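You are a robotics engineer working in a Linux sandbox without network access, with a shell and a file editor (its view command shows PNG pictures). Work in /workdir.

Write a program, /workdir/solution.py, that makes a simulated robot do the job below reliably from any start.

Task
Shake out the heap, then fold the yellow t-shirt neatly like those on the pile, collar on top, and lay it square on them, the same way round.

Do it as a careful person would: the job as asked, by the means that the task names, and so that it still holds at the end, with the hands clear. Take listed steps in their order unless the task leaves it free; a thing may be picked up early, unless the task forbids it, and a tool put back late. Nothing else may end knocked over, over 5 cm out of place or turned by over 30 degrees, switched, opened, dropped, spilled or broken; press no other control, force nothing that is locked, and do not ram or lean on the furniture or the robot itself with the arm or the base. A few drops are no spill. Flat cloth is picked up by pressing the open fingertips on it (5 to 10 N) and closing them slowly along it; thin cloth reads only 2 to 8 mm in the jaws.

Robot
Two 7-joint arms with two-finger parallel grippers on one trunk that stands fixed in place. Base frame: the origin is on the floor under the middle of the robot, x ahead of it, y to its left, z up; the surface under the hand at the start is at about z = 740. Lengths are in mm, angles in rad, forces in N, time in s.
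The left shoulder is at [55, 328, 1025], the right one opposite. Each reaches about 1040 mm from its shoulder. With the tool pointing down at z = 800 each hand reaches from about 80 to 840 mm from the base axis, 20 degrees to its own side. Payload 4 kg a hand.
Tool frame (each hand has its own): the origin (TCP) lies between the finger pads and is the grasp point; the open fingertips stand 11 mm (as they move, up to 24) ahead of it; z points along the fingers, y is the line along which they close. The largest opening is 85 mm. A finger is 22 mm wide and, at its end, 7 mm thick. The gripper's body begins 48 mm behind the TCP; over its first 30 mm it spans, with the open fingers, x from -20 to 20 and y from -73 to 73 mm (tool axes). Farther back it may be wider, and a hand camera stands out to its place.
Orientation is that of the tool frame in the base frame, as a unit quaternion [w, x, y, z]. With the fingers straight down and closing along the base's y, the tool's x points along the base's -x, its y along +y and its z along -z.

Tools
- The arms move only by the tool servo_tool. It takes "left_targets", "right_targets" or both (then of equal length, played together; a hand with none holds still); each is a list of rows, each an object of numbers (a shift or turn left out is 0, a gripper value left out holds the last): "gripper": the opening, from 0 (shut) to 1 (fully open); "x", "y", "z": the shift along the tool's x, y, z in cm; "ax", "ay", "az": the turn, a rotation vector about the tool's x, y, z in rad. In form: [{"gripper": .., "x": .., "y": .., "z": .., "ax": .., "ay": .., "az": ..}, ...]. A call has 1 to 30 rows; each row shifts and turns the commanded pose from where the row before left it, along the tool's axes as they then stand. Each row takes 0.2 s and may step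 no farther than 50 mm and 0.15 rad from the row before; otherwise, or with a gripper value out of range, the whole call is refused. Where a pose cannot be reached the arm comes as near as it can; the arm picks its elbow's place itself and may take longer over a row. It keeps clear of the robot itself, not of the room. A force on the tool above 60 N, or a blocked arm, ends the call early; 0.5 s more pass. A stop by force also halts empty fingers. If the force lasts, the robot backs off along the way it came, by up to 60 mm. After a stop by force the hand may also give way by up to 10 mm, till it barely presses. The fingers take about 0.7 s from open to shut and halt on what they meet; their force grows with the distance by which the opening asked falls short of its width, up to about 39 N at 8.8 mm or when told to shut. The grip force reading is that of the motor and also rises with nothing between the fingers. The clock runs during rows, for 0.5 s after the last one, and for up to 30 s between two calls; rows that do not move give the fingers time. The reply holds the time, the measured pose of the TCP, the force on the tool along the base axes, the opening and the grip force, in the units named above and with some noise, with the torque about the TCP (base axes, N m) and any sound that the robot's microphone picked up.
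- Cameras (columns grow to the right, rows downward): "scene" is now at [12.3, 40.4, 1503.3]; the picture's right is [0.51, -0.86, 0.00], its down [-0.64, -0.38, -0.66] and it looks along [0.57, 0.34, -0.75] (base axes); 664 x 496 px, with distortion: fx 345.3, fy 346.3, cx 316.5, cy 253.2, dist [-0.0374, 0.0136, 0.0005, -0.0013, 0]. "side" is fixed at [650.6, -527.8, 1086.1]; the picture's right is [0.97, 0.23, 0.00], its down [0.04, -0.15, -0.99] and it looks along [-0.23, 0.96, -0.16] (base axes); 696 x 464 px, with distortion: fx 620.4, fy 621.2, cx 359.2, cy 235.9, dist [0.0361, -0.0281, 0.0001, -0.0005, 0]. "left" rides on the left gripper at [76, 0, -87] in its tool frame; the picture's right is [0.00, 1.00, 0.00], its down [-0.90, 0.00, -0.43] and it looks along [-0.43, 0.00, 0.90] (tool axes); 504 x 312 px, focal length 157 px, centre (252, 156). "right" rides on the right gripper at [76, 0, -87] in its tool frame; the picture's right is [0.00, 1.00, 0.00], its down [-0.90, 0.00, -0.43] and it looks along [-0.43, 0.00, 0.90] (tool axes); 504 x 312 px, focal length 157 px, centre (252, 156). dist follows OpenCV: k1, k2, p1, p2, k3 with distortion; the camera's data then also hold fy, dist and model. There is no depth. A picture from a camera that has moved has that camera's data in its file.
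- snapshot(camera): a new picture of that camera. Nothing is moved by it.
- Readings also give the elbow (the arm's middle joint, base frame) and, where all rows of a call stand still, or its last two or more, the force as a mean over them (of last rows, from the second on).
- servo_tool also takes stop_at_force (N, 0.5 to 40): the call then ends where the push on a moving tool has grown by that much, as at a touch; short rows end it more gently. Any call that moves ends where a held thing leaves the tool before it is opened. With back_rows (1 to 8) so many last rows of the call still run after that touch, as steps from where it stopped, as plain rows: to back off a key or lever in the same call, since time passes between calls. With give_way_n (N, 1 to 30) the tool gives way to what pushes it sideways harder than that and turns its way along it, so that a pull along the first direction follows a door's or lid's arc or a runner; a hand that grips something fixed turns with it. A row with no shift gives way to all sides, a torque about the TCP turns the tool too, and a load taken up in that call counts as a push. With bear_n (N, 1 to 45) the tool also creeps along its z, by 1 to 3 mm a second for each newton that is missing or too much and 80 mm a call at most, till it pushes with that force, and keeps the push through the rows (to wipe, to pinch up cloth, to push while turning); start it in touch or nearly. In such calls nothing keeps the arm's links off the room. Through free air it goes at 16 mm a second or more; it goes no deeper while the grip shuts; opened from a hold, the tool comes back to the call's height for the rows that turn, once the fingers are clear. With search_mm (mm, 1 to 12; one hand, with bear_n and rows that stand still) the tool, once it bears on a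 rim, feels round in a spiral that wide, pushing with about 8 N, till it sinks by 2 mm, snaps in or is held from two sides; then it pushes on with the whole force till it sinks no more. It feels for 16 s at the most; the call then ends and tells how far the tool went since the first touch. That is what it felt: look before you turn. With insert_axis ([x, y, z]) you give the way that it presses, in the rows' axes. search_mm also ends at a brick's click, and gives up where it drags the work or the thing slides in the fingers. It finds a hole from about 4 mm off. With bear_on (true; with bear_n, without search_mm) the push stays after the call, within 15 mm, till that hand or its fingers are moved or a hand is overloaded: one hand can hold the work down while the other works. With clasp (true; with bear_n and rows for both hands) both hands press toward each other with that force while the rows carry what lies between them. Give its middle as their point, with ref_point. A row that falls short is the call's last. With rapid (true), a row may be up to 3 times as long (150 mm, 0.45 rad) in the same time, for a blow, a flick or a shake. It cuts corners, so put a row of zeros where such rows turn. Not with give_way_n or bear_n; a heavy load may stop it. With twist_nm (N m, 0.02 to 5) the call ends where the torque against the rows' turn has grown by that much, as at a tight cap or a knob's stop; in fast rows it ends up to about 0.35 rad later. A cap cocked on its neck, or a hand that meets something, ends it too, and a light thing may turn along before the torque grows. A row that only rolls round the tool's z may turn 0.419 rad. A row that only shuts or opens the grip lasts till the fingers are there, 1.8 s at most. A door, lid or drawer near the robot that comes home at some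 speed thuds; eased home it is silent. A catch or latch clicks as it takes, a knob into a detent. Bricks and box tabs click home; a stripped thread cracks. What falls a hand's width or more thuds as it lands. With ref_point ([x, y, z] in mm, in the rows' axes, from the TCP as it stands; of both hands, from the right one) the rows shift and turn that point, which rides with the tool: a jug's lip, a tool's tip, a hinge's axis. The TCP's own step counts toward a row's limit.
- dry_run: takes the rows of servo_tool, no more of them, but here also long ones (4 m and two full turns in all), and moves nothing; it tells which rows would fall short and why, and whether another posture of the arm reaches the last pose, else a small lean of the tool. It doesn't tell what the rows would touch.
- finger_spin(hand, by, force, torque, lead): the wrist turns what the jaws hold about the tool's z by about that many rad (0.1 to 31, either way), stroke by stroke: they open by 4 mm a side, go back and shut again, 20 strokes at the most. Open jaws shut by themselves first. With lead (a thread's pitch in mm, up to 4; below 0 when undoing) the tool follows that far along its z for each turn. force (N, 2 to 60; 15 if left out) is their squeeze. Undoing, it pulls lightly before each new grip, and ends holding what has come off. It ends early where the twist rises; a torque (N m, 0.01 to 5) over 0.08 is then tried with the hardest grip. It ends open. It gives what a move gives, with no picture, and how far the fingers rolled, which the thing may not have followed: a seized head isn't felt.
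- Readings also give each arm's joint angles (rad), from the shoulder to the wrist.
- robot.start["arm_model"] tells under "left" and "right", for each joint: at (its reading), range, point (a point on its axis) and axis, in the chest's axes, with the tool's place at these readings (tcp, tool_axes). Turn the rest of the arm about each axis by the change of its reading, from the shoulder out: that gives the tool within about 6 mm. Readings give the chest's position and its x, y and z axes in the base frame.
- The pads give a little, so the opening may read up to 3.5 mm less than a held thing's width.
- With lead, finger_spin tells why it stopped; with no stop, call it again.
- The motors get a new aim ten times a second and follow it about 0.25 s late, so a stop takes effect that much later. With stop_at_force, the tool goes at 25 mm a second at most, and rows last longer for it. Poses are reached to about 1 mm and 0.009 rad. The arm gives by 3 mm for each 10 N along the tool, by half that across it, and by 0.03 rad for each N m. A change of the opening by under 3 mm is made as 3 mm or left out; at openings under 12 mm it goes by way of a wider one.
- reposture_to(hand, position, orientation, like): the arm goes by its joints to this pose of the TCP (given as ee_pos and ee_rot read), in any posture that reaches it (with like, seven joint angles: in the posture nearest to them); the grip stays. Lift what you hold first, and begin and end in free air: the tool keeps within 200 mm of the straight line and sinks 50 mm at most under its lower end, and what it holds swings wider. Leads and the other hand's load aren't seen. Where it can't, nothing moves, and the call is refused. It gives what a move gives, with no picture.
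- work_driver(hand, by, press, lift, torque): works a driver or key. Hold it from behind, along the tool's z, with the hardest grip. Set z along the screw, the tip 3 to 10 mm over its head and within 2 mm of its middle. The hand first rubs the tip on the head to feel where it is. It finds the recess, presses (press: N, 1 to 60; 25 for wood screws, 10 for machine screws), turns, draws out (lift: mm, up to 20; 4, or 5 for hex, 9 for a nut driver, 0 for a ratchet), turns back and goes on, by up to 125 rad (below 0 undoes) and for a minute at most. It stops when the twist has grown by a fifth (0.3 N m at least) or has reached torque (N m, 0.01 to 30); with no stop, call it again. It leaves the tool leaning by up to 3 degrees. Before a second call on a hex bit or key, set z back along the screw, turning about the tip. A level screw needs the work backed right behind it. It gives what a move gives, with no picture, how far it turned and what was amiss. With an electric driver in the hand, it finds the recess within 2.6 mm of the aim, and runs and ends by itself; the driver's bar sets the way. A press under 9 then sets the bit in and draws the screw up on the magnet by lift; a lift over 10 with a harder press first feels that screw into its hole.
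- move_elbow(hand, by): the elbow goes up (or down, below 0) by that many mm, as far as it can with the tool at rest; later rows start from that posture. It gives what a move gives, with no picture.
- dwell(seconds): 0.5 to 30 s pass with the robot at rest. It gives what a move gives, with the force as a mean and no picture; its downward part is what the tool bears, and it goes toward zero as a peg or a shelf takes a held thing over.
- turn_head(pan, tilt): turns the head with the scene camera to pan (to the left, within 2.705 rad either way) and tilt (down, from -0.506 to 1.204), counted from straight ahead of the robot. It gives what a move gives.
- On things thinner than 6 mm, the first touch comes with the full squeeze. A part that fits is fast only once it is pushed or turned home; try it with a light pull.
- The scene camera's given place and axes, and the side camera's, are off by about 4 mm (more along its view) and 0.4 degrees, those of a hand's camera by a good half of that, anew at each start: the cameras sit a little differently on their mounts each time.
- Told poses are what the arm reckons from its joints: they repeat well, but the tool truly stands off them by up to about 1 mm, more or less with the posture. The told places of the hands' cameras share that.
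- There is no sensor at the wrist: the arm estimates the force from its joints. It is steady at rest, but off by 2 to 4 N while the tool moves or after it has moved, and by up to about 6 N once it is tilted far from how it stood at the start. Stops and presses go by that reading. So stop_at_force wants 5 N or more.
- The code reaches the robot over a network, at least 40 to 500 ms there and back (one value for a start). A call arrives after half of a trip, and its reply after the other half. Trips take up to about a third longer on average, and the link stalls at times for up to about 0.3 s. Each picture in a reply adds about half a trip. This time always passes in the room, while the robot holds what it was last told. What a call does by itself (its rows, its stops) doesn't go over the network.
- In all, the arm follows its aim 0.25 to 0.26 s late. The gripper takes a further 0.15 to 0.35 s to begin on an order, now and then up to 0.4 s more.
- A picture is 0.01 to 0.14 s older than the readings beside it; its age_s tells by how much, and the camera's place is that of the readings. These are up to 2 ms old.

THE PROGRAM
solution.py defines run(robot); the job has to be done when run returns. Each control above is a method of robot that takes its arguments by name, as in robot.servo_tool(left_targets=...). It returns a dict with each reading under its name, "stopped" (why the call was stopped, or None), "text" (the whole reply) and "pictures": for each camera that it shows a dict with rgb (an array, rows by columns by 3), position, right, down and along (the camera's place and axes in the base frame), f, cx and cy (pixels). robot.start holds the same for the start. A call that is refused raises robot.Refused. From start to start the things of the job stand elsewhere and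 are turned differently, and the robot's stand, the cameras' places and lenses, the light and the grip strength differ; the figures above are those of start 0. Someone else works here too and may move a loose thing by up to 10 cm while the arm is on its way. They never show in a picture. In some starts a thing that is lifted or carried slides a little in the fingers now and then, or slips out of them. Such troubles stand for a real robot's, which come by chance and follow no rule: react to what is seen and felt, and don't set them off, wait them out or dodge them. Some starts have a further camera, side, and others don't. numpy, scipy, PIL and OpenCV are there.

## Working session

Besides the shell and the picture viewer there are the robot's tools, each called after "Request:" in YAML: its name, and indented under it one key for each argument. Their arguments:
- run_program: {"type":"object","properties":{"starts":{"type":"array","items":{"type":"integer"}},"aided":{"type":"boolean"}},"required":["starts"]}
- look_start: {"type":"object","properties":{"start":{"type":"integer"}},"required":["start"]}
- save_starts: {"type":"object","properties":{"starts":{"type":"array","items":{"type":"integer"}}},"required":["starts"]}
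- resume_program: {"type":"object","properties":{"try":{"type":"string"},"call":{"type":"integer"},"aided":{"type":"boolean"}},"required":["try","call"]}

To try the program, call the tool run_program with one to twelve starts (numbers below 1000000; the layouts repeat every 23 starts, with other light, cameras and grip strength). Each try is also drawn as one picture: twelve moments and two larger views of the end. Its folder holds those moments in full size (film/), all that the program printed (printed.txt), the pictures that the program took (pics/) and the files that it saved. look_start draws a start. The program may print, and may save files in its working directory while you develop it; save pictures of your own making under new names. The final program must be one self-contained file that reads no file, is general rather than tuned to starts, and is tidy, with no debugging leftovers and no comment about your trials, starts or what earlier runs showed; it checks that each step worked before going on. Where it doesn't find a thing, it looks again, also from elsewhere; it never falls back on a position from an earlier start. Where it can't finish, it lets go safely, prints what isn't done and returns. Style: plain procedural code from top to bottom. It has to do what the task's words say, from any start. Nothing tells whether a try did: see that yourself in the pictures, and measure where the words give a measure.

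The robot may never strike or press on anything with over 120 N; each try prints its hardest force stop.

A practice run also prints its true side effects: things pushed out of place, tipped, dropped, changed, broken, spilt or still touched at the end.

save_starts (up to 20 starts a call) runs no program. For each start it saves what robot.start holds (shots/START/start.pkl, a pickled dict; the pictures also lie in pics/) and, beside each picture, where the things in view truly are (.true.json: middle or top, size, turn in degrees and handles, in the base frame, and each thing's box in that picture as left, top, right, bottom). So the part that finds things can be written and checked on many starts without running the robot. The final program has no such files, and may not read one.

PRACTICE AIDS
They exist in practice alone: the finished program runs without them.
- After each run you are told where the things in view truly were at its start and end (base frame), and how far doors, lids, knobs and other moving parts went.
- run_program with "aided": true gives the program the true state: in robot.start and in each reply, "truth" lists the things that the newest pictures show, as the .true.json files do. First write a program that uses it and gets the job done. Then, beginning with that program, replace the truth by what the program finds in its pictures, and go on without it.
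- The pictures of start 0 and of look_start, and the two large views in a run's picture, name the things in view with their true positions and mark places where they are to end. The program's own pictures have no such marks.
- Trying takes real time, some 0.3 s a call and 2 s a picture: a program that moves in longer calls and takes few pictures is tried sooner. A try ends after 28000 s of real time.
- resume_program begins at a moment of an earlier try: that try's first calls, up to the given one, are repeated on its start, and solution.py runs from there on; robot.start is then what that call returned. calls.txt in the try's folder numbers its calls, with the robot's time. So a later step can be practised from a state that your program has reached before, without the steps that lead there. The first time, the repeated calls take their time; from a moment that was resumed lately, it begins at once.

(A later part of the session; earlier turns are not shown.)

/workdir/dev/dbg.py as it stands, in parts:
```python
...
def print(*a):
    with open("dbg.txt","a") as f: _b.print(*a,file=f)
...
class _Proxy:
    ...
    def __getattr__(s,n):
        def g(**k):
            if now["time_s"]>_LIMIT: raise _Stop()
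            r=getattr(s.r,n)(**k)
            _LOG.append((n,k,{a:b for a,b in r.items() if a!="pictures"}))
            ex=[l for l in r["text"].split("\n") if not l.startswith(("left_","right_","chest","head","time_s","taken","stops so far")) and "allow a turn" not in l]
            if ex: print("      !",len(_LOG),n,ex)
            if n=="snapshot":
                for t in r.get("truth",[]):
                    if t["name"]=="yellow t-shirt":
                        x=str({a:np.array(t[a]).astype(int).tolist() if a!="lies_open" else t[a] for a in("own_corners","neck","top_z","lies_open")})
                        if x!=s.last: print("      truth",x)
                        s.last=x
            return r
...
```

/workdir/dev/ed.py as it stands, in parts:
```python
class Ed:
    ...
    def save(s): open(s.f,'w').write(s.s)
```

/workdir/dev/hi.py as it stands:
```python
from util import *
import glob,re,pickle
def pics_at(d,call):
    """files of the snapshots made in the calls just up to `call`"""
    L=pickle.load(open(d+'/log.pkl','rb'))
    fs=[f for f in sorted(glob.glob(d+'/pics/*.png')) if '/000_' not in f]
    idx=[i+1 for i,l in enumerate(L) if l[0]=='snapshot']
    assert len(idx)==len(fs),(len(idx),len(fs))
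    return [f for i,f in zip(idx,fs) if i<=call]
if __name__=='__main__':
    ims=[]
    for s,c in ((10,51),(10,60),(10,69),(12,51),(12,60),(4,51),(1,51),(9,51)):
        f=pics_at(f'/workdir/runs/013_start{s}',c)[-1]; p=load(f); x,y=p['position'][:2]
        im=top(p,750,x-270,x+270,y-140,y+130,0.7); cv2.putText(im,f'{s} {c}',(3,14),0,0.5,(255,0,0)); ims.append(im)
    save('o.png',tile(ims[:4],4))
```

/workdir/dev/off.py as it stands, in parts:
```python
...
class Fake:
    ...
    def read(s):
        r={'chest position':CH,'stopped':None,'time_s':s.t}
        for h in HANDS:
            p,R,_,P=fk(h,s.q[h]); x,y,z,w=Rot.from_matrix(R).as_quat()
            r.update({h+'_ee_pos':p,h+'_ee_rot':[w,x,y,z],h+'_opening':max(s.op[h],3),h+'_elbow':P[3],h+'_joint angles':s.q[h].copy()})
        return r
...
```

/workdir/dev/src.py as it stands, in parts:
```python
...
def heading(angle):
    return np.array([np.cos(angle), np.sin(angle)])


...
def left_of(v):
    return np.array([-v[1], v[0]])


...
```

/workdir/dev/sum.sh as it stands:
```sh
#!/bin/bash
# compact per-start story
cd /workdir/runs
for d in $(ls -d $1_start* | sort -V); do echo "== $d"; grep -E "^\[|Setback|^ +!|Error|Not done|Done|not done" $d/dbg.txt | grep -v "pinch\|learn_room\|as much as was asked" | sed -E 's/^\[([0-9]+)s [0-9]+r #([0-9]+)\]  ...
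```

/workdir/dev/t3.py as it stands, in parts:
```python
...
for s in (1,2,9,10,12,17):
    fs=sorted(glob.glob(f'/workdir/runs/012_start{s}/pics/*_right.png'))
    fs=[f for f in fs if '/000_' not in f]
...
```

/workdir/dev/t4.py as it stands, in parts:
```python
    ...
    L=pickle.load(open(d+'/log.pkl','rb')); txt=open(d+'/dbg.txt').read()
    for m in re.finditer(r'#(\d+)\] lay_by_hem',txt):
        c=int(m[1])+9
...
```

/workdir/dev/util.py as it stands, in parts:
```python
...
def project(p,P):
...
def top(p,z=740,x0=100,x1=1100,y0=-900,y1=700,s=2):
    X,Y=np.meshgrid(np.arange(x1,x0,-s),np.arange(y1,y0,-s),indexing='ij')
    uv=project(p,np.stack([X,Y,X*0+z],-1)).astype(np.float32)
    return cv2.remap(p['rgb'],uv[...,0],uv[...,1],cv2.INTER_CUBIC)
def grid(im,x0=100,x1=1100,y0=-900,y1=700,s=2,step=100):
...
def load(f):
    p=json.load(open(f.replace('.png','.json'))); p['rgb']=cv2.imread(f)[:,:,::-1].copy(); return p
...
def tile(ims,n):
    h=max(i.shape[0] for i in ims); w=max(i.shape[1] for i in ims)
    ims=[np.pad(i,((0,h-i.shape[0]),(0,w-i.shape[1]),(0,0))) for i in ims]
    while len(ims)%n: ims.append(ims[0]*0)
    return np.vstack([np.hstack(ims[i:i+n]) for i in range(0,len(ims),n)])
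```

Request:
run_program:
  starts: [2,3,7,8,10,11,13,15,16,17,19,20]
  aided: true

```text
start 2: the program ran to its end; ended at 305 s after 107 calls; force stops 0; side effects: none; picture: runs/021_start2/film.png
truly, at the start (base frame, mm): yellow t-shirt middle [691.0, 346.0, 772.0], its own corners (two of the hem, then the upper outer ends) [[685.0, 425.0, 741.0], [695.0, 353.0, 741.0], [594.0, 294.0, 741.0], [767.0, 403.0, 741.0]], the middle of its top edge [671.0, 262.0, 745.0], 20% lying open
truly, at the end (base frame, mm): yellow t-shirt middle [579.0, -466.0, 794.0], its own corners (two of the hem, then the upper outer ends) [[671.0, -405.0, 785.0], [660.0, -552.0, 785.0], [592.0, -452.0, 799.0], [615.0, -510.0, 787.0]], the middle of its top edge [697.0, -486.0, 783.0], 30% lying open; folded yellow t-shirt middle [592.0, -463.0, 771.0], turned -96.0 degrees; folded yellow t-shirt middle [602.0, -465.0, 750.0], turned -98.0 degrees

start 3: the program ran to its end; ended at 251 s after 107 calls; force stops 0; side effects: none; picture: runs/021_start3/film.png
truly, at the start (base frame, mm): yellow t-shirt middle [593.0, 250.0, 772.0], its own corners (two of the hem, then the upper outer ends) [[611.0, 327.0, 741.0], [598.0, 255.0, 741.0], [485.0, 229.0, 741.0], [682.0, 281.0, 741.0]], the middle of its top edge [548.0, 175.0, 745.0], 21% lying open
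truly, at the end (base frame, mm): yellow t-shirt middle [391.0, -478.0, 794.0], its own corners (two of the hem, then the upper outer ends) [[451.0, -372.0, 785.0], [500.0, -506.0, 792.0], [410.0, -440.0, 799.0], [435.0, -500.0, 797.0]], the middle of its top edge [501.0, -441.0, 783.0], 29% lying open; folded yellow t-shirt middle [418.0, -466.0, 750.0], turned -76.0 degrees

start 7: the program ran to its end; ended at 352 s after 129 calls; force stops 0; side effects: none; picture: runs/021_start7/film.png
truly, at the start (base frame, mm): yellow t-shirt middle [614.0, 305.0, 772.0], its own corners (two of the hem, then the upper outer ends) [[642.0, 379.0, 741.0], [620.0, 310.0, 741.0], [504.0, 299.0, 741.0], [707.0, 325.0, 741.0]], the middle of its top edge [560.0, 237.0, 745.0], 20% lying open
truly, at the end (base frame, mm): yellow t-shirt middle [433.0, -451.0, 794.0], its own corners (two of the hem, then the upper outer ends) [[532.0, -362.0, 786.0], [528.0, -535.0, 796.0], [454.0, -429.0, 799.0], [467.0, -492.0, 791.0]], the middle of its top edge [539.0, -440.0, 788.0], 29% lying open; folded yellow t-shirt middle [453.0, -445.0, 771.0], turned -86.0 degrees; folded yellow t-shirt middle [466.0, -438.0, 750.0], turned -88.0 degrees

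start 8: the program ran to its end; ended at 266 s after 107 calls; force stops 0; side effects: none; picture: runs/021_start8/film.png
truly, at the start (base frame, mm): yellow t-shirt middle [659.0, 254.0, 772.0], its own corners (two of the hem, then the upper outer ends) [[678.0, 331.0, 741.0], [664.0, 259.0, 741.0], [550.0, 235.0, 741.0], [749.0, 283.0, 741.0]], the middle of its top edge [613.0, 180.0, 745.0], 21% lying open
truly, at the end (base frame, mm): yellow t-shirt middle [462.0, -487.0, 794.0], its own corners (two of the hem, then the upper outer ends) [[578.0, -469.0, 789.0], [544.0, -573.0, 791.0], [480.0, -458.0, 800.0], [463.0, -533.0, 790.0]], the middle of its top edge [571.0, -521.0, 786.0], 28% lying open; folded yellow t-shirt middle [480.0, -497.0, 771.0], turned -109.0 degrees; folded yellow t-shirt middle [490.0, -495.0, 750.0], turned -112.0 degrees

start 10: the program ran to its end; ended at 362 s after 152 calls; force stops 0; side effects: none; picture: runs/021_start10/film.png
truly, at the start (base frame, mm): yellow t-shirt middle [658.0, 287.0, 772.0], its own corners (two of the hem, then the upper outer ends) [[681.0, 363.0, 741.0], [663.0, 292.0, 741.0], [548.0, 275.0, 741.0], [749.0, 312.0, 741.0]], the middle of its top edge [607.0, 216.0, 745.0], 20% lying open
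truly, at the end (base frame, mm): yellow t-shirt middle [625.0, 24.0, 748.0], its own corners (two of the hem, then the upper outer ends) [[443.0, 209.0, 756.0], [611.0, 222.0, 774.0], [760.0, -29.0, 773.0], [530.0, -127.0, 752.0]], the middle of its top edge [696.0, -160.0, 743.0], 70% lying open; folded yellow t-shirt middle [564.0, -521.0, 771.0], turned -80.0 degrees; folded yellow t-shirt middle [575.0, -509.0, 750.0], turned -83.0 degrees

start 11: the program ran to its end; ended at 381 s after 165 calls; force stops 0; side effects: tee is still touched; picture: runs/021_start11/film.png
truly, at the start (base frame, mm): yellow t-shirt middle [680.0, 273.0, 772.0], its own corners (two of the hem, then the upper outer ends) [[685.0, 352.0, 741.0], [684.0, 279.0, 741.0], [576.0, 236.0, 741.0], [763.0, 318.0, 741.0]], the middle of its top edge [647.0, 193.0, 745.0], 20% lying open
truly, at the end (base frame, mm): yellow t-shirt middle [514.0, 11.0, 1115.0], its own corners (two of the hem, then the upper outer ends) [[541.0, 64.0, 1026.0], [506.0, 216.0, 1245.0], [531.0, 133.0, 941.0], [495.0, -217.0, 1243.0]], the middle of its top edge [480.0, -111.0, 1005.0], 21% lying open

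start 13: the program ran to its end; ended at 276 s after 107 calls; force stops 0; side effects: none; picture: runs/021_start13/film.png
truly, at the start (base frame, mm): yellow t-shirt middle [617.0, 309.0, 772.0], its own corners (two of the hem, then the upper outer ends) [[594.0, 385.0, 741.0], [619.0, 317.0, 741.0], [532.0, 238.0, 741.0], [679.0, 380.0, 741.0]], the middle of its top edge [614.0, 222.0, 745.0], 21% lying open
truly, at the end (base frame, mm): yellow t-shirt middle [441.0, -511.0, 796.0], its own corners (two of the hem, then the upper outer ends) [[515.0, -435.0, 785.0], [538.0, -535.0, 785.0], [445.0, -479.0, 799.0], [477.0, -538.0, 798.0]], the middle of its top edge [546.0, -481.0, 783.0], 27% lying open; folded yellow t-shirt middle [454.0, -508.0, 771.0], turned -71.0 degrees; folded yellow t-shirt middle [463.0, -498.0, 750.0], turned -74.0 degrees

start 15: the program ran to its end; ended at 260 s after 108 calls; force stops 0; side effects: none; picture: runs/021_start15/film.png
truly, at the start (base frame, mm): yellow t-shirt middle [594.0, 282.0, 772.0], its own corners (two of the hem, then the upper outer ends) [[598.0, 361.0, 741.0], [598.0, 288.0, 741.0], [491.0, 243.0, 741.0], [676.0, 329.0, 741.0]], the middle of its top edge [563.0, 201.0, 745.0], 20% lying open
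truly, at the end (base frame, mm): yellow t-shirt middle [432.0, -479.0, 797.0], its own corners (two of the hem, then the upper outer ends) [[511.0, -424.0, 789.0], [507.0, -561.0, 797.0], [447.0, -436.0, 799.0], [472.0, -463.0, 809.0]], the middle of its top edge [542.0, -500.0, 784.0], 27% lying open; folded yellow t-shirt middle [454.0, -485.0, 771.0], turned -87.0 degrees; folded yellow t-shirt middle [465.0, -480.0, 750.0], turned -90.0 degrees

start 16: the program ran to its end; ended at 324 s after 132 calls; force stops 0; side effects: none; picture: runs/021_start16/film.png
truly, at the start (base frame, mm): yellow t-shirt middle [533.0, 343.0, 772.0], its own corners (two of the hem, then the upper outer ends) [[541.0, 422.0, 741.0], [537.0, 349.0, 741.0], [427.0, 309.0, 741.0], [617.0, 385.0, 741.0]], the middle of its top edge [497.0, 264.0, 745.0], 20% lying open
truly, at the end (base frame, mm): yellow t-shirt middle [400.0, -475.0, 796.0], its own corners (two of the hem, then the upper outer ends) [[481.0, -384.0, 789.0], [499.0, -553.0, 793.0], [426.0, -438.0, 791.0], [422.0, -523.0, 793.0]], the middle of its top edge [506.0, -452.0, 783.0], 27% lying open; folded yellow t-shirt middle [428.0, -464.0, 771.0], turned -77.0 degrees; folded yellow t-shirt middle [438.0, -451.0, 750.0], turned -79.0 degrees

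start 17: the program ran to its end; ended at 273 s after 118 calls; force stops 0; side effects: none; picture: runs/021_start17/film.png
truly, at the start (base frame, mm): yellow t-shirt middle [570.0, 289.0, 772.0], its own corners (two of the hem, then the upper outer ends) [[599.0, 363.0, 741.0], [576.0, 294.0, 741.0], [460.0, 285.0, 741.0], [663.0, 308.0, 741.0]], the middle of its top edge [515.0, 223.0, 745.0], 20% lying open
truly, at the end (base frame, mm): yellow t-shirt middle [389.0, -474.0, 795.0], its own corners (two of the hem, then the upper outer ends) [[500.0, -442.0, 789.0], [449.0, -562.0, 784.0], [438.0, -454.0, 800.0], [404.0, -521.0, 789.0]], the middle of its top edge [506.0, -497.0, 783.0], 29% lying open; folded yellow t-shirt middle [400.0, -480.0, 771.0], turned -107.0 degrees; folded yellow t-shirt middle [409.0, -478.0, 750.0], turned -110.0 degrees

start 19: the program ran to its end; ended at 237 s after 103 calls; force stops 0; side effects: none; picture: runs/021_start19/film.png
truly, at the start (base frame, mm): yellow t-shirt middle [548.0, 364.0, 772.0], its own corners (two of the hem, then the upper outer ends) [[542.0, 444.0, 741.0], [552.0, 371.0, 741.0], [451.0, 313.0, 741.0], [624.0, 421.0, 741.0]], the middle of its top edge [528.0, 280.0, 745.0], 20% lying open
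truly, at the end (base frame, mm): yellow t-shirt middle [401.0, -508.0, 794.0], its own corners (two of the hem, then the upper outer ends) [[527.0, -479.0, 794.0], [477.0, -585.0, 799.0], [425.0, -489.0, 797.0], [423.0, -549.0, 787.0]], the middle of its top edge [508.0, -542.0, 791.0], 28% lying open; folded yellow t-shirt middle [425.0, -511.0, 771.0], turned -107.0 degrees; folded yellow t-shirt middle [435.0, -510.0, 750.0], turned -110.0 degrees

start 20: the program ran to its end; ended at 245 s after 103 calls; force stops 0; side effects: none; picture: runs/021_start20/film.png
truly, at the start (base frame, mm): yellow t-shirt middle [602.0, 265.0, 772.0], its own corners (two of the hem, then the upper outer ends) [[568.0, 337.0, 741.0], [603.0, 272.0, 741.0], [528.0, 182.0, 741.0], [653.0, 344.0, 741.0]], the middle of its top edge [612.0, 178.0, 745.0], 20% lying open
truly, at the end (base frame, mm): yellow t-shirt middle [384.0, -499.0, 796.0], its own corners (two of the hem, then the upper outer ends) [[494.0, -456.0, 789.0], [461.0, -570.0, 785.0], [429.0, -487.0, 806.0], [391.0, -547.0, 793.0]], the middle of its top edge [498.0, -512.0, 783.0], 28% lying open; folded yellow t-shirt middle [404.0, -497.0, 771.0], turned -99.0 degrees; folded yellow t-shirt middle [414.0, -500.0, 750.0], turned -102.0 degrees
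```

```bash
cd /workdir/dev; ./sum.sh 021 120; grep -E "overhang|lies_neatly|max elbow" ../runs/021*/dbg.txt | sed -E 's/.*021_(start[0-9]+).dbg.txt:/\1/; s/room.*max elbow/elbow/' | cut -c1-150
```

```text
== 021_start2
open_heap@56#22 lay_strip@71#27 spread@100#34 lay_by_hem@126#45 smooth_sleeves@165#59 fold_side@176#63 fold_side@197#72 fold_in_half@218#81 lay_on_pile@248#92 carry@270#98 let_go@285#102 
== 021_start3
open_heap@46#22 lay_strip@57#27 spread@84#34 lay_by_hem@105#45 smooth_sleeves@137#59 fold_side@144#63 fold_side@160#72 fold_in_half@177#81 lay_on_pile@200#92 carry@219#98 let_go@233#102 
== 021_start7
open_heap@55#22 lay_strip@70#27 lay_strip@103#36 spread@128#43 spread@163#58 lay_by_hem@193#69 smooth_sleeves@227#83 fold_side@227#83 fold_side@250#94 fold_in_half@271#103 lay_on_pile@298#114 carry@320#120 let_go@334#124 
== 021_start8
open_heap@47#22 lay_strip@59#27 spread@86#34 lay_by_hem@108#45 smooth_sleeves@141#59 fold_side@150#63 fold_side@167#72 fold_in_half@184#81 lay_on_pile@211#92 carry@233#98 let_go@249#102 
== 021_start10
open_heap@49#22 lay_strip@61#27 spread@88#34 lay_by_hem@110#45 smooth_sleeves@142#59 fold_side@158#64 Setback: the fingers did not get hold of the cloth let_go@170#70 smooth_sleeves@183#78 lay_by_hem@198#83 smooth_sleeves@230#97 lay_by_hem@245#102 Setback: the fingers did not get hold of the cloth let_go@260#108 ! 110 reposture_to ['the left forearm leant on something, up to 54 N', 'hardest press of base, trunk or arm so far: 50 N ! 111 reposture_to ['the left forearm leant on something, up to 8 N', 'hardest press of base, trunk or arm so far: 50 N' ! 112 servo_tool ['the left forearm leant on something, up to 7 N', 'hardest press of base, trunk or arm so far: 50 N'] ! 114 servo_tool ['hardest press of base, trunk or arm so far: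 50 N'] smooth_sleeves@278#116 ! 117 servo_tool ['hardest press of base, trunk or arm so far: 50 N'] ! 118 servo_tool ['hardest press of base, trunk or arm so far: 50 N'] ! 119 servo_tool ['hardest press of base, trunk or arm so far: 50 N'] lay_by_hem@293#121 ! 122 reposture_to ['hardest press of base, trunk or arm so far: 50 N'] ! 123 reposture_to ['hardest press of base, trunk or arm so far: 50 N'] ! 124 servo_tool ['hardest press of base, trunk or arm so far: 50 N'] ! 125 servo_tool ['hardest press of base, trunk or arm so far: 50 N'] ! 126 servo_tool ['hardest press of base, trunk or arm so far: 50 N'] ! 127 servo_tool ['hardest press of base, trunk or arm so far: 50 N'] ! 129 servo_tool ['hardest press of base, trunk or arm so far: 50 N'] ! 130 servo_tool ['hardest press of base, trunk or arm so far: 50 N'] ! 131 servo_tool ['hardest press of base, trunk or arm so far: 50 N'] ! 132 servo_tool ['hardest press of base, trunk or arm so far: 50 N'] ! 133 servo_tool ['hardest press of base, trunk or arm so far: 50 N'] smooth_sleeves@323#135 ! 136 servo_tool ['hardest press of base, trunk or arm so far: 50 N'] ! 137 servo_tool ['hardest press of base, trunk or arm so far: 50 N'] ! 138 servo_tool ['hardest press of base, trunk or arm so far: 50 N'] fold_side@338#140 ! 141 reposture_to ['hardest press of base, trunk or arm so far: 50 N'] ! 142 reposture_to ['hardest press of base, trunk or arm so far: 50 N'] ! 143 servo_tool ['hardest press of base, trunk or arm so far: 50 N'] ! 144 servo_tool ['hardest press of base, trunk or arm so far: 50 N'] ! 145 servo_tool ['hardest press of base, trunk or arm so far: 50 N'] ! 146 servo_tool ['hardest press of base, trunk or arm so far: 50 N'] ! 147 servo_tool ['hardest press of base, trunk or arm so far: 50 N'] Setback: a side fold is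 not straight let_go@354#149 ! 150 servo_tool ['hardest press of base, trunk or arm so far: 50 N'] ! 151 reposture_to ['hardest press of base, trunk or arm so far: 50 N'] ! 152 reposture_to ['hardest press of base, trunk or arm so far: 50 N'] 
== 021_start11
open_heap@47#22 lay_strip@60#27 spread@85#34 lay_by_hem@106#45 open_heap@138#59 lay_strip@148#64 spread@174#71 spread@205#86 lay_by_hem@226#97 smooth_sleeves@256#111 fold_side@265#115 fold_side@282#124 ! 129 servo_tool ['stopped in row 10 (right hand): the held thing left the tool'] Setback: stopped in row 10 (right hand): the held thing left the tool let_go@294#129 open_heap@306#137 lay_strip@317#142 spread@343#149 spread@377#164 
== 021_start13
open_heap@52#22 lay_strip@64#27 spread@91#34 lay_by_hem@116#45 smooth_sleeves@150#59 fold_side@159#63 fold_side@176#72 fold_in_half@194#81 lay_on_pile@221#92 carry@244#98 let_go@257#102 
== 021_start15
open_heap@47#22 lay_strip@59#27 spread@83#34 lay_by_hem@105#45 smooth_sleeves@137#59 fold_side@152#64 fold_side@169#73 fold_in_half@186#82 lay_on_pile@210#93 carry@230#99 let_go@243#103 
== 021_start16
open_heap@46#22 lay_strip@58#27 lay_strip@89#36 spread@114#43 spread@146#58 lay_by_hem@168#69 smooth_sleeves@202#83 fold_side@216#88 fold_side@232#97 fold_in_half@248#106 lay_on_pile@274#117 carry@293#123 let_go@306#127 
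== 021_start17
open_heap@47#22 lay_strip@58#27 spread@84#34 spread@113#49 lay_by_hem@136#60 smooth_sleeves@166#74 fold_side@166#74 fold_side@182#83 fold_in_half@199#92 lay_on_pile@223#103 carry@243#109 let_go@256#113 
== 021_start19
open_heap@45#22 lay_strip@56#27 spread@82#34 lay_by_hem@103#45 smooth_sleeves@135#59 fold_side@135#59 fold_side@149#68 fold_in_half@165#77 lay_on_pile@186#88 carry@205#94 let_go@219#98 
== 021_start20
open_heap@47#22 lay_strip@59#27 spread@85#34 lay_by_hem@106#45 smooth_sleeves@137#59 fold_side@137#59 fold_side@153#68 fold_in_half@170#77 lay_on_pile@193#88 carry@214#94 let_go@228#98 
start10elbow y 358.0 real 1321
start11elbow y 351.9 real 1596
start13overhang [-4.4  1.9  3.2  7. ] [ 7.6 -7.6  0.7 -0.7]
start13     lies_neatly -> True
start13elbow y 352.0 real 1273
start15overhang [-9.   8.   9.1  3.2] [-8.   8.  -6.3  6.3]
start15     lies_neatly -> True
start15elbow y 354.1 real 1159
start16overhang [-7.3 15.7  8.1 18.7] [-5.6  5.6 -6.7  6.7]
start16     lies_neatly -> True
start16elbow y 349.0 real 1479
start17overhang [ 5.   2.7  7.6 11.5] [ 10.8 -10.8   7.8  -7.8]
start17     lies_neatly -> True
start17elbow y 350.0 real 1348
start19overhang [-8.7 13.   1.4 12.6] [-12.   12.   -5.9   5.9]
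start19     lies_neatly -> True
start19elbow y 357.0 real 1200
start2overhang [ 3.3  3.9 10.5 15.7] [ 9.4 -9.4 -5.1  5.1]
start2     lies_neatly -> True
start2elbow y 352.2 real 1326
start20overhang [-6.5  8.1 -2.7 13.3] [-1.4  1.4 -0.7  0.7]
start20     lies_neatly -> True
start20elbow y 352.1 real 1157
start3overhang [-3.2  6.4 15.7  2.8] [ 1.7 -1.7  7.5 -7.5]
start3     lies_neatly -> True
start3elbow y 352.9 real 1150
start7overhang [-8.2  7.5  9.4 23.1] [-12.5  12.5   3.3  -3.3]
start7     lies_neatly -> False
start7elbow y 350.0 real 1567
start8overhang [-6.   7.   8.2  0.6] [-5.5  5.5  6.2 -6.2]
start8     lies_neatly -> True
start8elbow y 352.9 real 1226
```

```bash
cd /workdir/dev && sed -i 's/"taken","stops so far")/"taken","stops so far","hardest press")/' dbg.py && cat > fin.py <<'E'
from hi import *
import sys,src
ims=[]
for d in sorted(glob.glob(f'/workdir/runs/{sys.argv[1]}_*'),key=lambda s:int(s.split('start')[1])):
    t=open(d+'/dbg.txt').read()
    if 'lies_neatly' not in t: continue
    m=re.findall(r'pile:\{middle:\[ *(\S+) +(\S+?) *\], along:<(\S+)>',t)[-1]; x,y,a=map(float,m); a=src.heading(np.radians(a))
    f=sorted(glob.glob(d+'/pics/*_right.png'))[-1]; p=load(f); S=1.0; W=160
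    U,V=np.meshgrid(np.arange(W,-W,-S),np.arange(W-25,-W+25,-S),indexing='ij'); P=np.array([x+3,y-1])+U[...,None]*a+V[...,None]*src.left_of(a)
    uv=project(p,np.dstack([P,U*0+792])).astype('f4')-.5; im=cv2.remap(p['rgb'],uv[...,0],uv[...,1],cv2.INTER_CUBIC)
    cv2.rectangle(im,(int((W-25-94.5)/S),int((W-114.5)/S)),(int((W-25+94.5)/S),int((W+114.5)/S)),(255,0,0)); cv2.putText(im,d.split('start')[1],(3,14),0,0.5,(255,0,0)); ims.append(im)
save('o.png',tile(ims,5))
E
python3 fin.py 021; python3 - <<'E'
import pickle,numpy as np
L=pickle.load(open('/workdir/runs/021_start10/log.pkl','rb'))
for i in range(106,112):
    n,k,r=L[i]; print(i+1,n,k if n!='servo_tool' else '',r['time_s'],r['left_ee_pos'],r['left_joint angles'],r['left_elbow'],r['right_ee_pos'],r['right_joint angles'])
print(L[109][2]['text'][:600])
E
```

```text
107 servo_tool  256.7 [455.0, 179.1, 774.0] [0.613, 0.693, 0.367, 1.939, -0.431, 0.59, -0.445] [285.0, 178.9, 1347.0] [695.1, 266.1, 774.1] [0.621, 1.365, -0.581, 0.562, 0.723, 0.75, 2.218]
108 servo_tool  259.7 [455.0, 179.1, 774.0] [0.613, 0.693, 0.367, 1.939, -0.431, 0.59, -0.445] [285.0, 178.9, 1347.0] [701.3, 241.5, 777.7] [0.567, 1.325, -0.583, 0.656, 0.723, 0.714, 2.218]
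109 servo_tool  262.5 [454.3, 223.1, 914.5] [0.623, 0.41, 0.497, 1.845, -0.237, 0.949, -0.508] [202.1, 234.9, 1409.0] [701.5, 197.2, 908.3] [0.466, 1.112, -0.679, 0.752, 0.709, 0.866, 2.258]
110 reposture_to {'hand': 'left', 'position': [440.0, 486.05298092806726, 1074.0], 'orientation': [np.float64(0.0), np.float64(0.7071067811865475), np.float64(-0.7071067811865475), np.float64(0.0)], 'like': [-0.16445495740239924, 0.24045008732170736, 0.2999999999997811, 1.49767921369475, -0.07142296717113802, 1.4142411079381447, 2.0382458386260796]} 268.8 [461.8, 417.8, 1035.8] [-0.024, 0.279, 0.279, 1.571, -0.098, 1.326, 1.574] [176.9, 339.1, 1428.9] [701.2, 197.6, 908.8] [0.468, 1.112, -0.679, 0.75, 0.707, 0.866, 2.258]
111 reposture_to {'hand': 'right', 'position': [470.0, -400.0, 1074.0], 'orientation': [np.float64(0.0), np.float64(0.7071067811865475), np.float64(0.7071067811865475), np.float64(0.0)], 'like': [-0.3940070854018108, 0.2703458614894354, -0.30000000000000077, 1.4646062857605888, 0.07992594369294079, 1.4186720432073068, 1.6630990863125987]} 272.6 [461.5, 418.0, 1035.6] [-0.024, 0.279, 0.281, 1.573, -0.098, 1.326, 1.573] [176.9, 338.0, 1428.9] [471.3, -399.9, 1074.1] [-0.394, 0.276, -0.302, 1.457, 0.082, 1.424, 1.662]
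112 servo_tool  274.0 [440.0, 332.0, 1073.6] [0.12, 0.164, 0.157, 1.588, -0.026, 1.389, 1.609] [130.0, 326.9, 1440.0] [469.9, -400.1, 1074.4] [-0.4, 0.267, -0.302, 1.47, 0.079, 1.412, 1.667]
time_s: 268.8
left_ee_pos: [461.8, 417.8, 1035.8]
left_ee_rot: [0.015, 0.809, -0.587, 0.0]
left_wrist_force: [0.4, 1.2, -1.2]
left_wrist_torque: [-0.04, -0.02, -0.1]
left_opening: 44.8
left_finger_force: 0.0
left_joint angles: [-0.024, 0.279, 0.279, 1.571, -0.098, 1.326, 1.574]
left_elbow: [176.9, 339.1, 1428.9]
right_ee_pos: [701.2, 197.6, 908.8]
right_ee_rot: [0.205, -0.037, 0.96, 0.184]
right_wrist_force: [0.4, 0.0, 0.4]
right_wrist_torque: [0.08, -0.13, 0.22]
right_opening: 45.2
right_finger_force: 0.0
right_joint angles: [0.468, 1.112, -0.679, 0.75, 0.707, 0.866, 2.258]
right_elbow: [398.
```

View /workdir/dev/o.png

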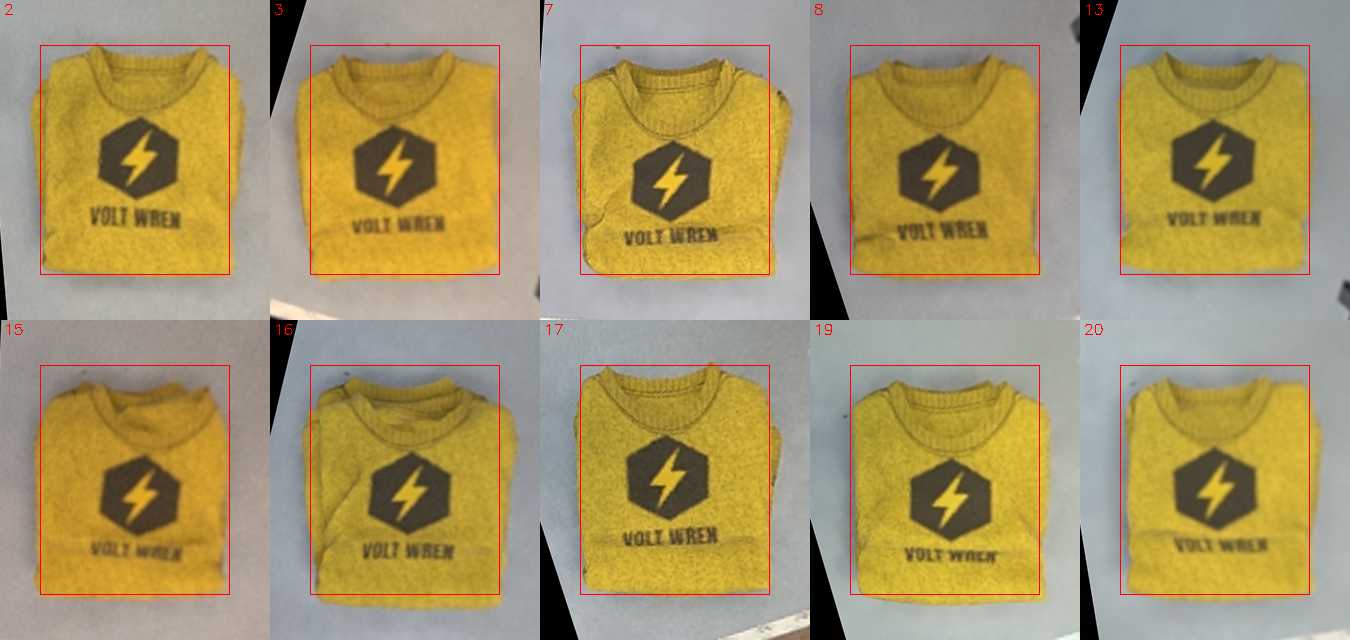

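```bash
cd /workdir/dev && cat > t7.py <<'E'
from hi import *
ims=[]
for s in range(23):
    p=load(glob.glob(f'/workdir/shots/{s}/pics/*scene.png')[0])
    im=top(p,740,250,900,300,700,2.5); im=grid(im,250,900,300,700,2.5); cv2.putText(im,str(s),(100,14),0,0.5,(0,0,255)); ims.append(im)
save('o2.png',tile(ims,8))
E
python3 t7.py; cat stage.py; python3 stage.py 021 lay_on_pile:0 5 380 720 -220 120
```

```text
from util import *
import glob,sys,re
# stage.py RUN name:offset[,name:offset] ncols [x0 x1 y0 y1] [zoom]: maps made just before step `name` (+offset)
run,n=sys.argv[1],int(sys.argv[3])
x0,x1,y0,y1=map(int,sys.argv[4:8]) if len(sys.argv)>7 else (220,860,-340,420)
zoom=float(sys.argv[8]) if len(sys.argv)>8 else 1
ims=[]
for r in run.split(','):
  for d in sorted(glob.glob(f'/workdir/runs/{r}'+('*' if len(r)==3 else '')),key=lambda d:int(d.split('start')[-1])):
    fs=sorted(glob.glob(d+'/map*.jpg')); ts=[int(f.split('/')[-1].split('_')[1][:-1]) for f in fs]
    txt=open(d+'/dbg.txt').read()
    for spec in sys.argv[2].split(','):
        name,off=spec.split(':')
        for m in re.finditer(r'^\[(\d+)s .*?\] '+name+' ',txt,re.M):
            i=max(k for k,t in enumerate(ts) if t<=int(m[1]))+int(off)
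            if i>=len(fs): continue
            im=cv2.imread(fs[i])[:,:,::-1]
            im=im[(1100-x1)//2:(1100-x0)//2,(700-y1)//2:(700-y0)//2].copy()
            im=cv2.resize(im,None,fx=zoom,fy=zoom,interpolation=cv2.INTER_CUBIC if zoom>1 else cv2.INTER_AREA)
            cv2.putText(im,d.split('start')[-1]+' '+fs[i].split('/')[-1][3:-10],(3,12),0,0.42,(255,0,0)); ims.append(im)
save('/workdir/dev/o.png',tile(ims,n))
```

View /workdir/dev/o2.png

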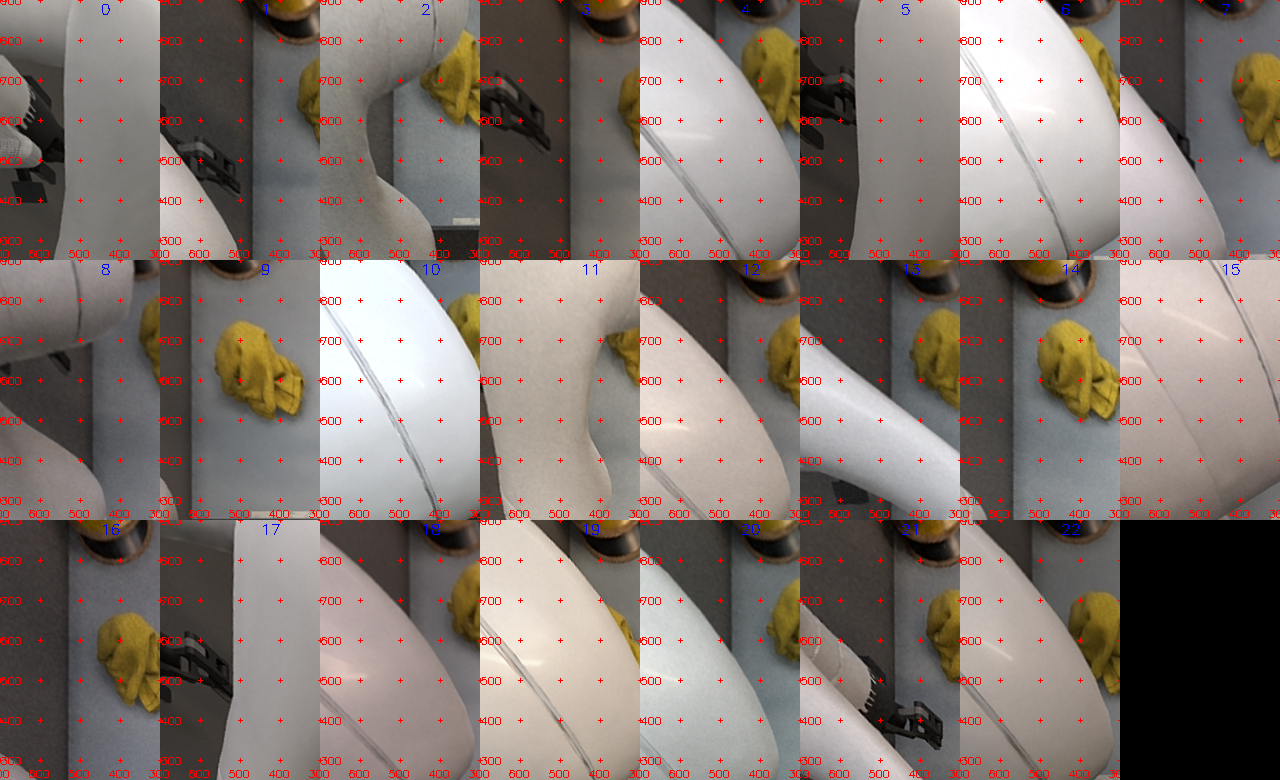

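```bash
cd /workdir/dev && cat > st2.py <<'E'
from hi import *
import sys,src
# st2.py RUN step nth ncols ylo yhi z scale : hi-res mosaics of the survey just before step
run,step,nth,n,ylo,yhi,z,S=sys.argv[1:9]; ims=[]; S=float(S); xw=float(sys.argv[9]) if len(sys.argv)>9 else 130
for r in run.split(','):
 for d in sorted(glob.glob(f'/workdir/runs/{r}'+('_*' if len(r)==3 else '')),key=lambda s:int(s.split('start')[1])):
    t=open(d+'/dbg.txt').read(); ms=list(re.finditer(r'#(\d+)\] '+step+r' ',t))
    for m in (ms if nth=='all' else ms[int(nth):][:1]):
        mid=np.array(re.findall(r'shirt_in -> patch\(area=\d+,mid=\[(.*?)\]',t[:m.start()])[-1].split(),float)
        ps=[load(f) for f in pics_at(d,int(m[1]))[-2:]]
        X,Y=np.meshgrid(np.arange(mid[0]+xw,mid[0]-xw,-S),np.arange(mid[1]+float(yhi),mid[1]+float(ylo),-S),indexing='ij'); P=np.dstack([X,Y,X*0+740+float(z)])
        im=np.zeros(P.shape,'u1'); best=np.full(X.shape,1e9)
        for p in ps:
            uv=project(p,P).astype('f4')-.5; dist=np.linalg.norm(P-p['position'],axis=2); ok=(dist<best)&(uv[...,1]>1)&(uv[...,1]<170)
            im[ok]=cv2.remap(p['rgb'],uv[...,0],uv[...,1],cv2.INTER_CUBIC)[ok]; best[ok]=dist[ok]
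        g=im.astype('f4'); im=np.clip(g+1.2*(g-cv2.GaussianBlur(g,(0,0),8)),0,255).astype('u1')
        cv2.putText(im,d.split('start')[1]+'#'+m[1],(3,14),0,0.5,(255,0,0)); ims.append(im)
save('o.png',tile(ims,int(n)))
E
python3 st2.py 021 lay_on_pile 0 5 -135 135 18 1; cp o.png o2.png; python3 st2.py 021 fold_in_half 0 3 -235 235 10 1.1
```

```text
(no output)
```

View /workdir/dev/o.png

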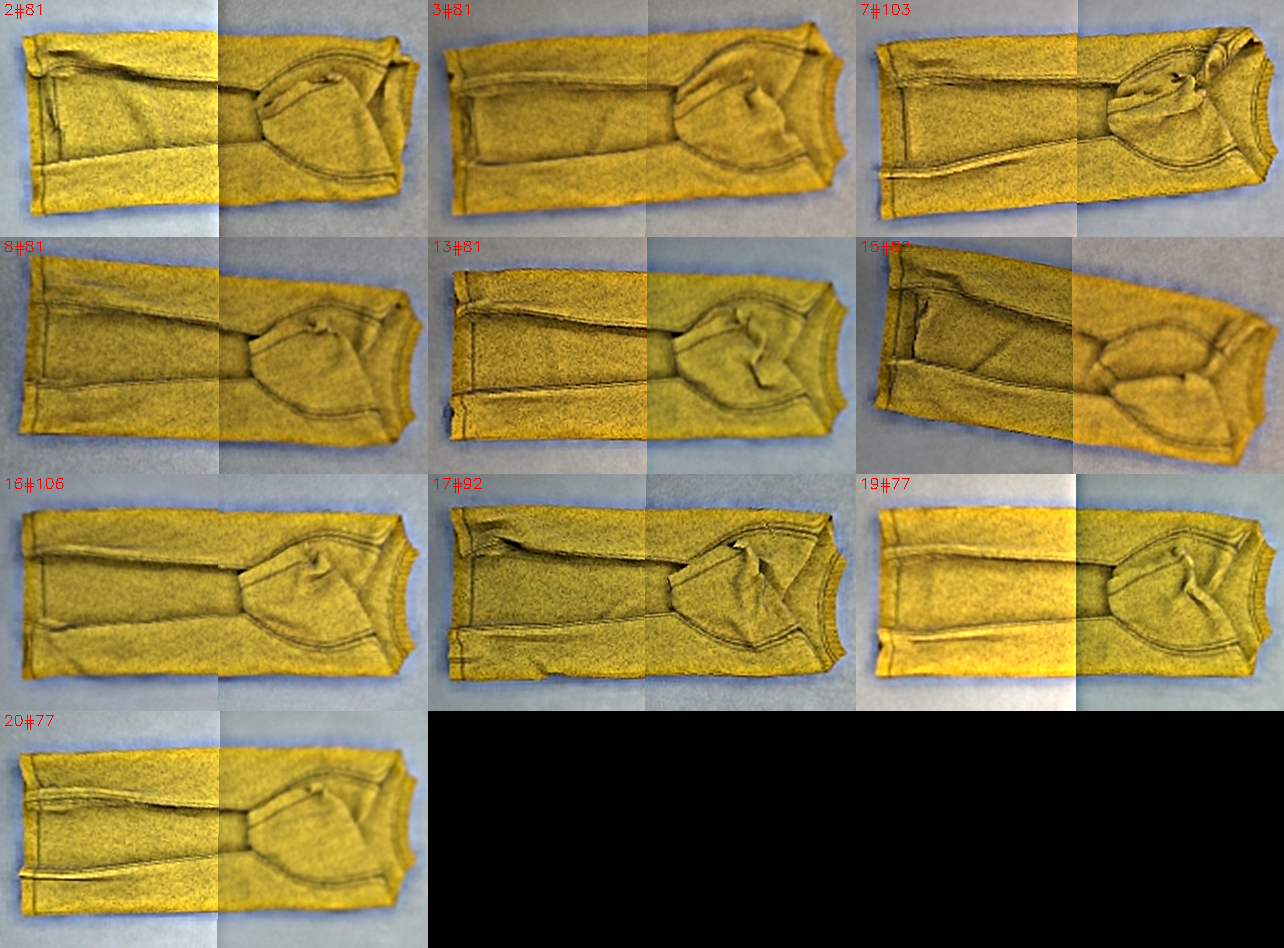

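View /workdir/dev/o2.png

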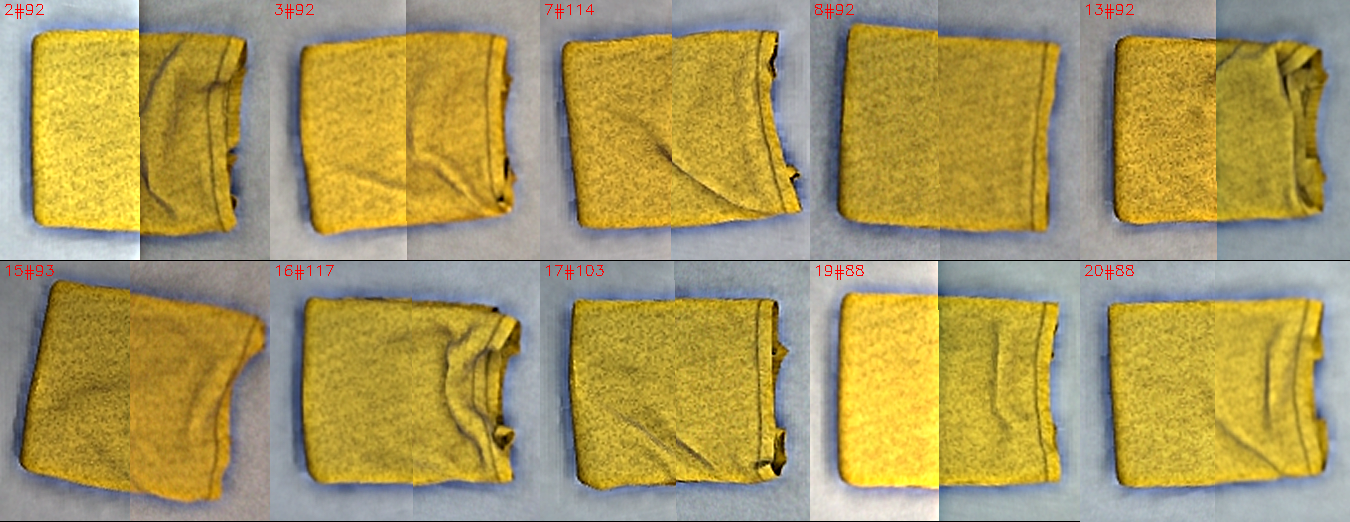

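```bash
cd /workdir/dev && python3 st2.py 021 smooth_sleeves 0 6 -250 60 4 1.4 280; cp o.png o2.png;  python3 st2.py 021 fold_side 0 6 -250 60 4 1.4 280; python3 -c "
import cv2,numpy as np
cv2.imwrite('o2.png',np.vstack([cv2.imread('o2.png'),cv2.imread('o.png')]))"; cat maps.py | head -20
```

```text
from util import *
import glob,sys
# maps.py RUN pattern ncols [x0 x1 y0 y1] : tile of map pictures over starts
run,pat,n=sys.argv[1],sys.argv[2],int(sys.argv[3])
x0,x1,y0,y1=map(int,sys.argv[4:8]) if len(sys.argv)>7 else (220,860,-340,420)
ims=[]
for d in sorted(glob.glob(f'/workdir/runs/{run}*')):
    fs=sorted(glob.glob(d+'/map*.jpg'))
    fs=eval('fs['+pat+']') if ':' in pat else [f for f in fs if any(k in f.split('/')[-1] for k in pat.split(','))]
    for f in fs:
        im=cv2.imread(f)[:,:,::-1]
        im=im[(1100-x1)//2:(1100-x0)//2,(700-y1)//2:(700-y0)//2].copy()
        cv2.putText(im,d.split('start')[-1]+' '+f.split('/')[-1][3:-4],(3,12),0,0.42,(255,0,0)); ims.append(im)
save('/workdir/dev/o.png',tile(ims,n))
```

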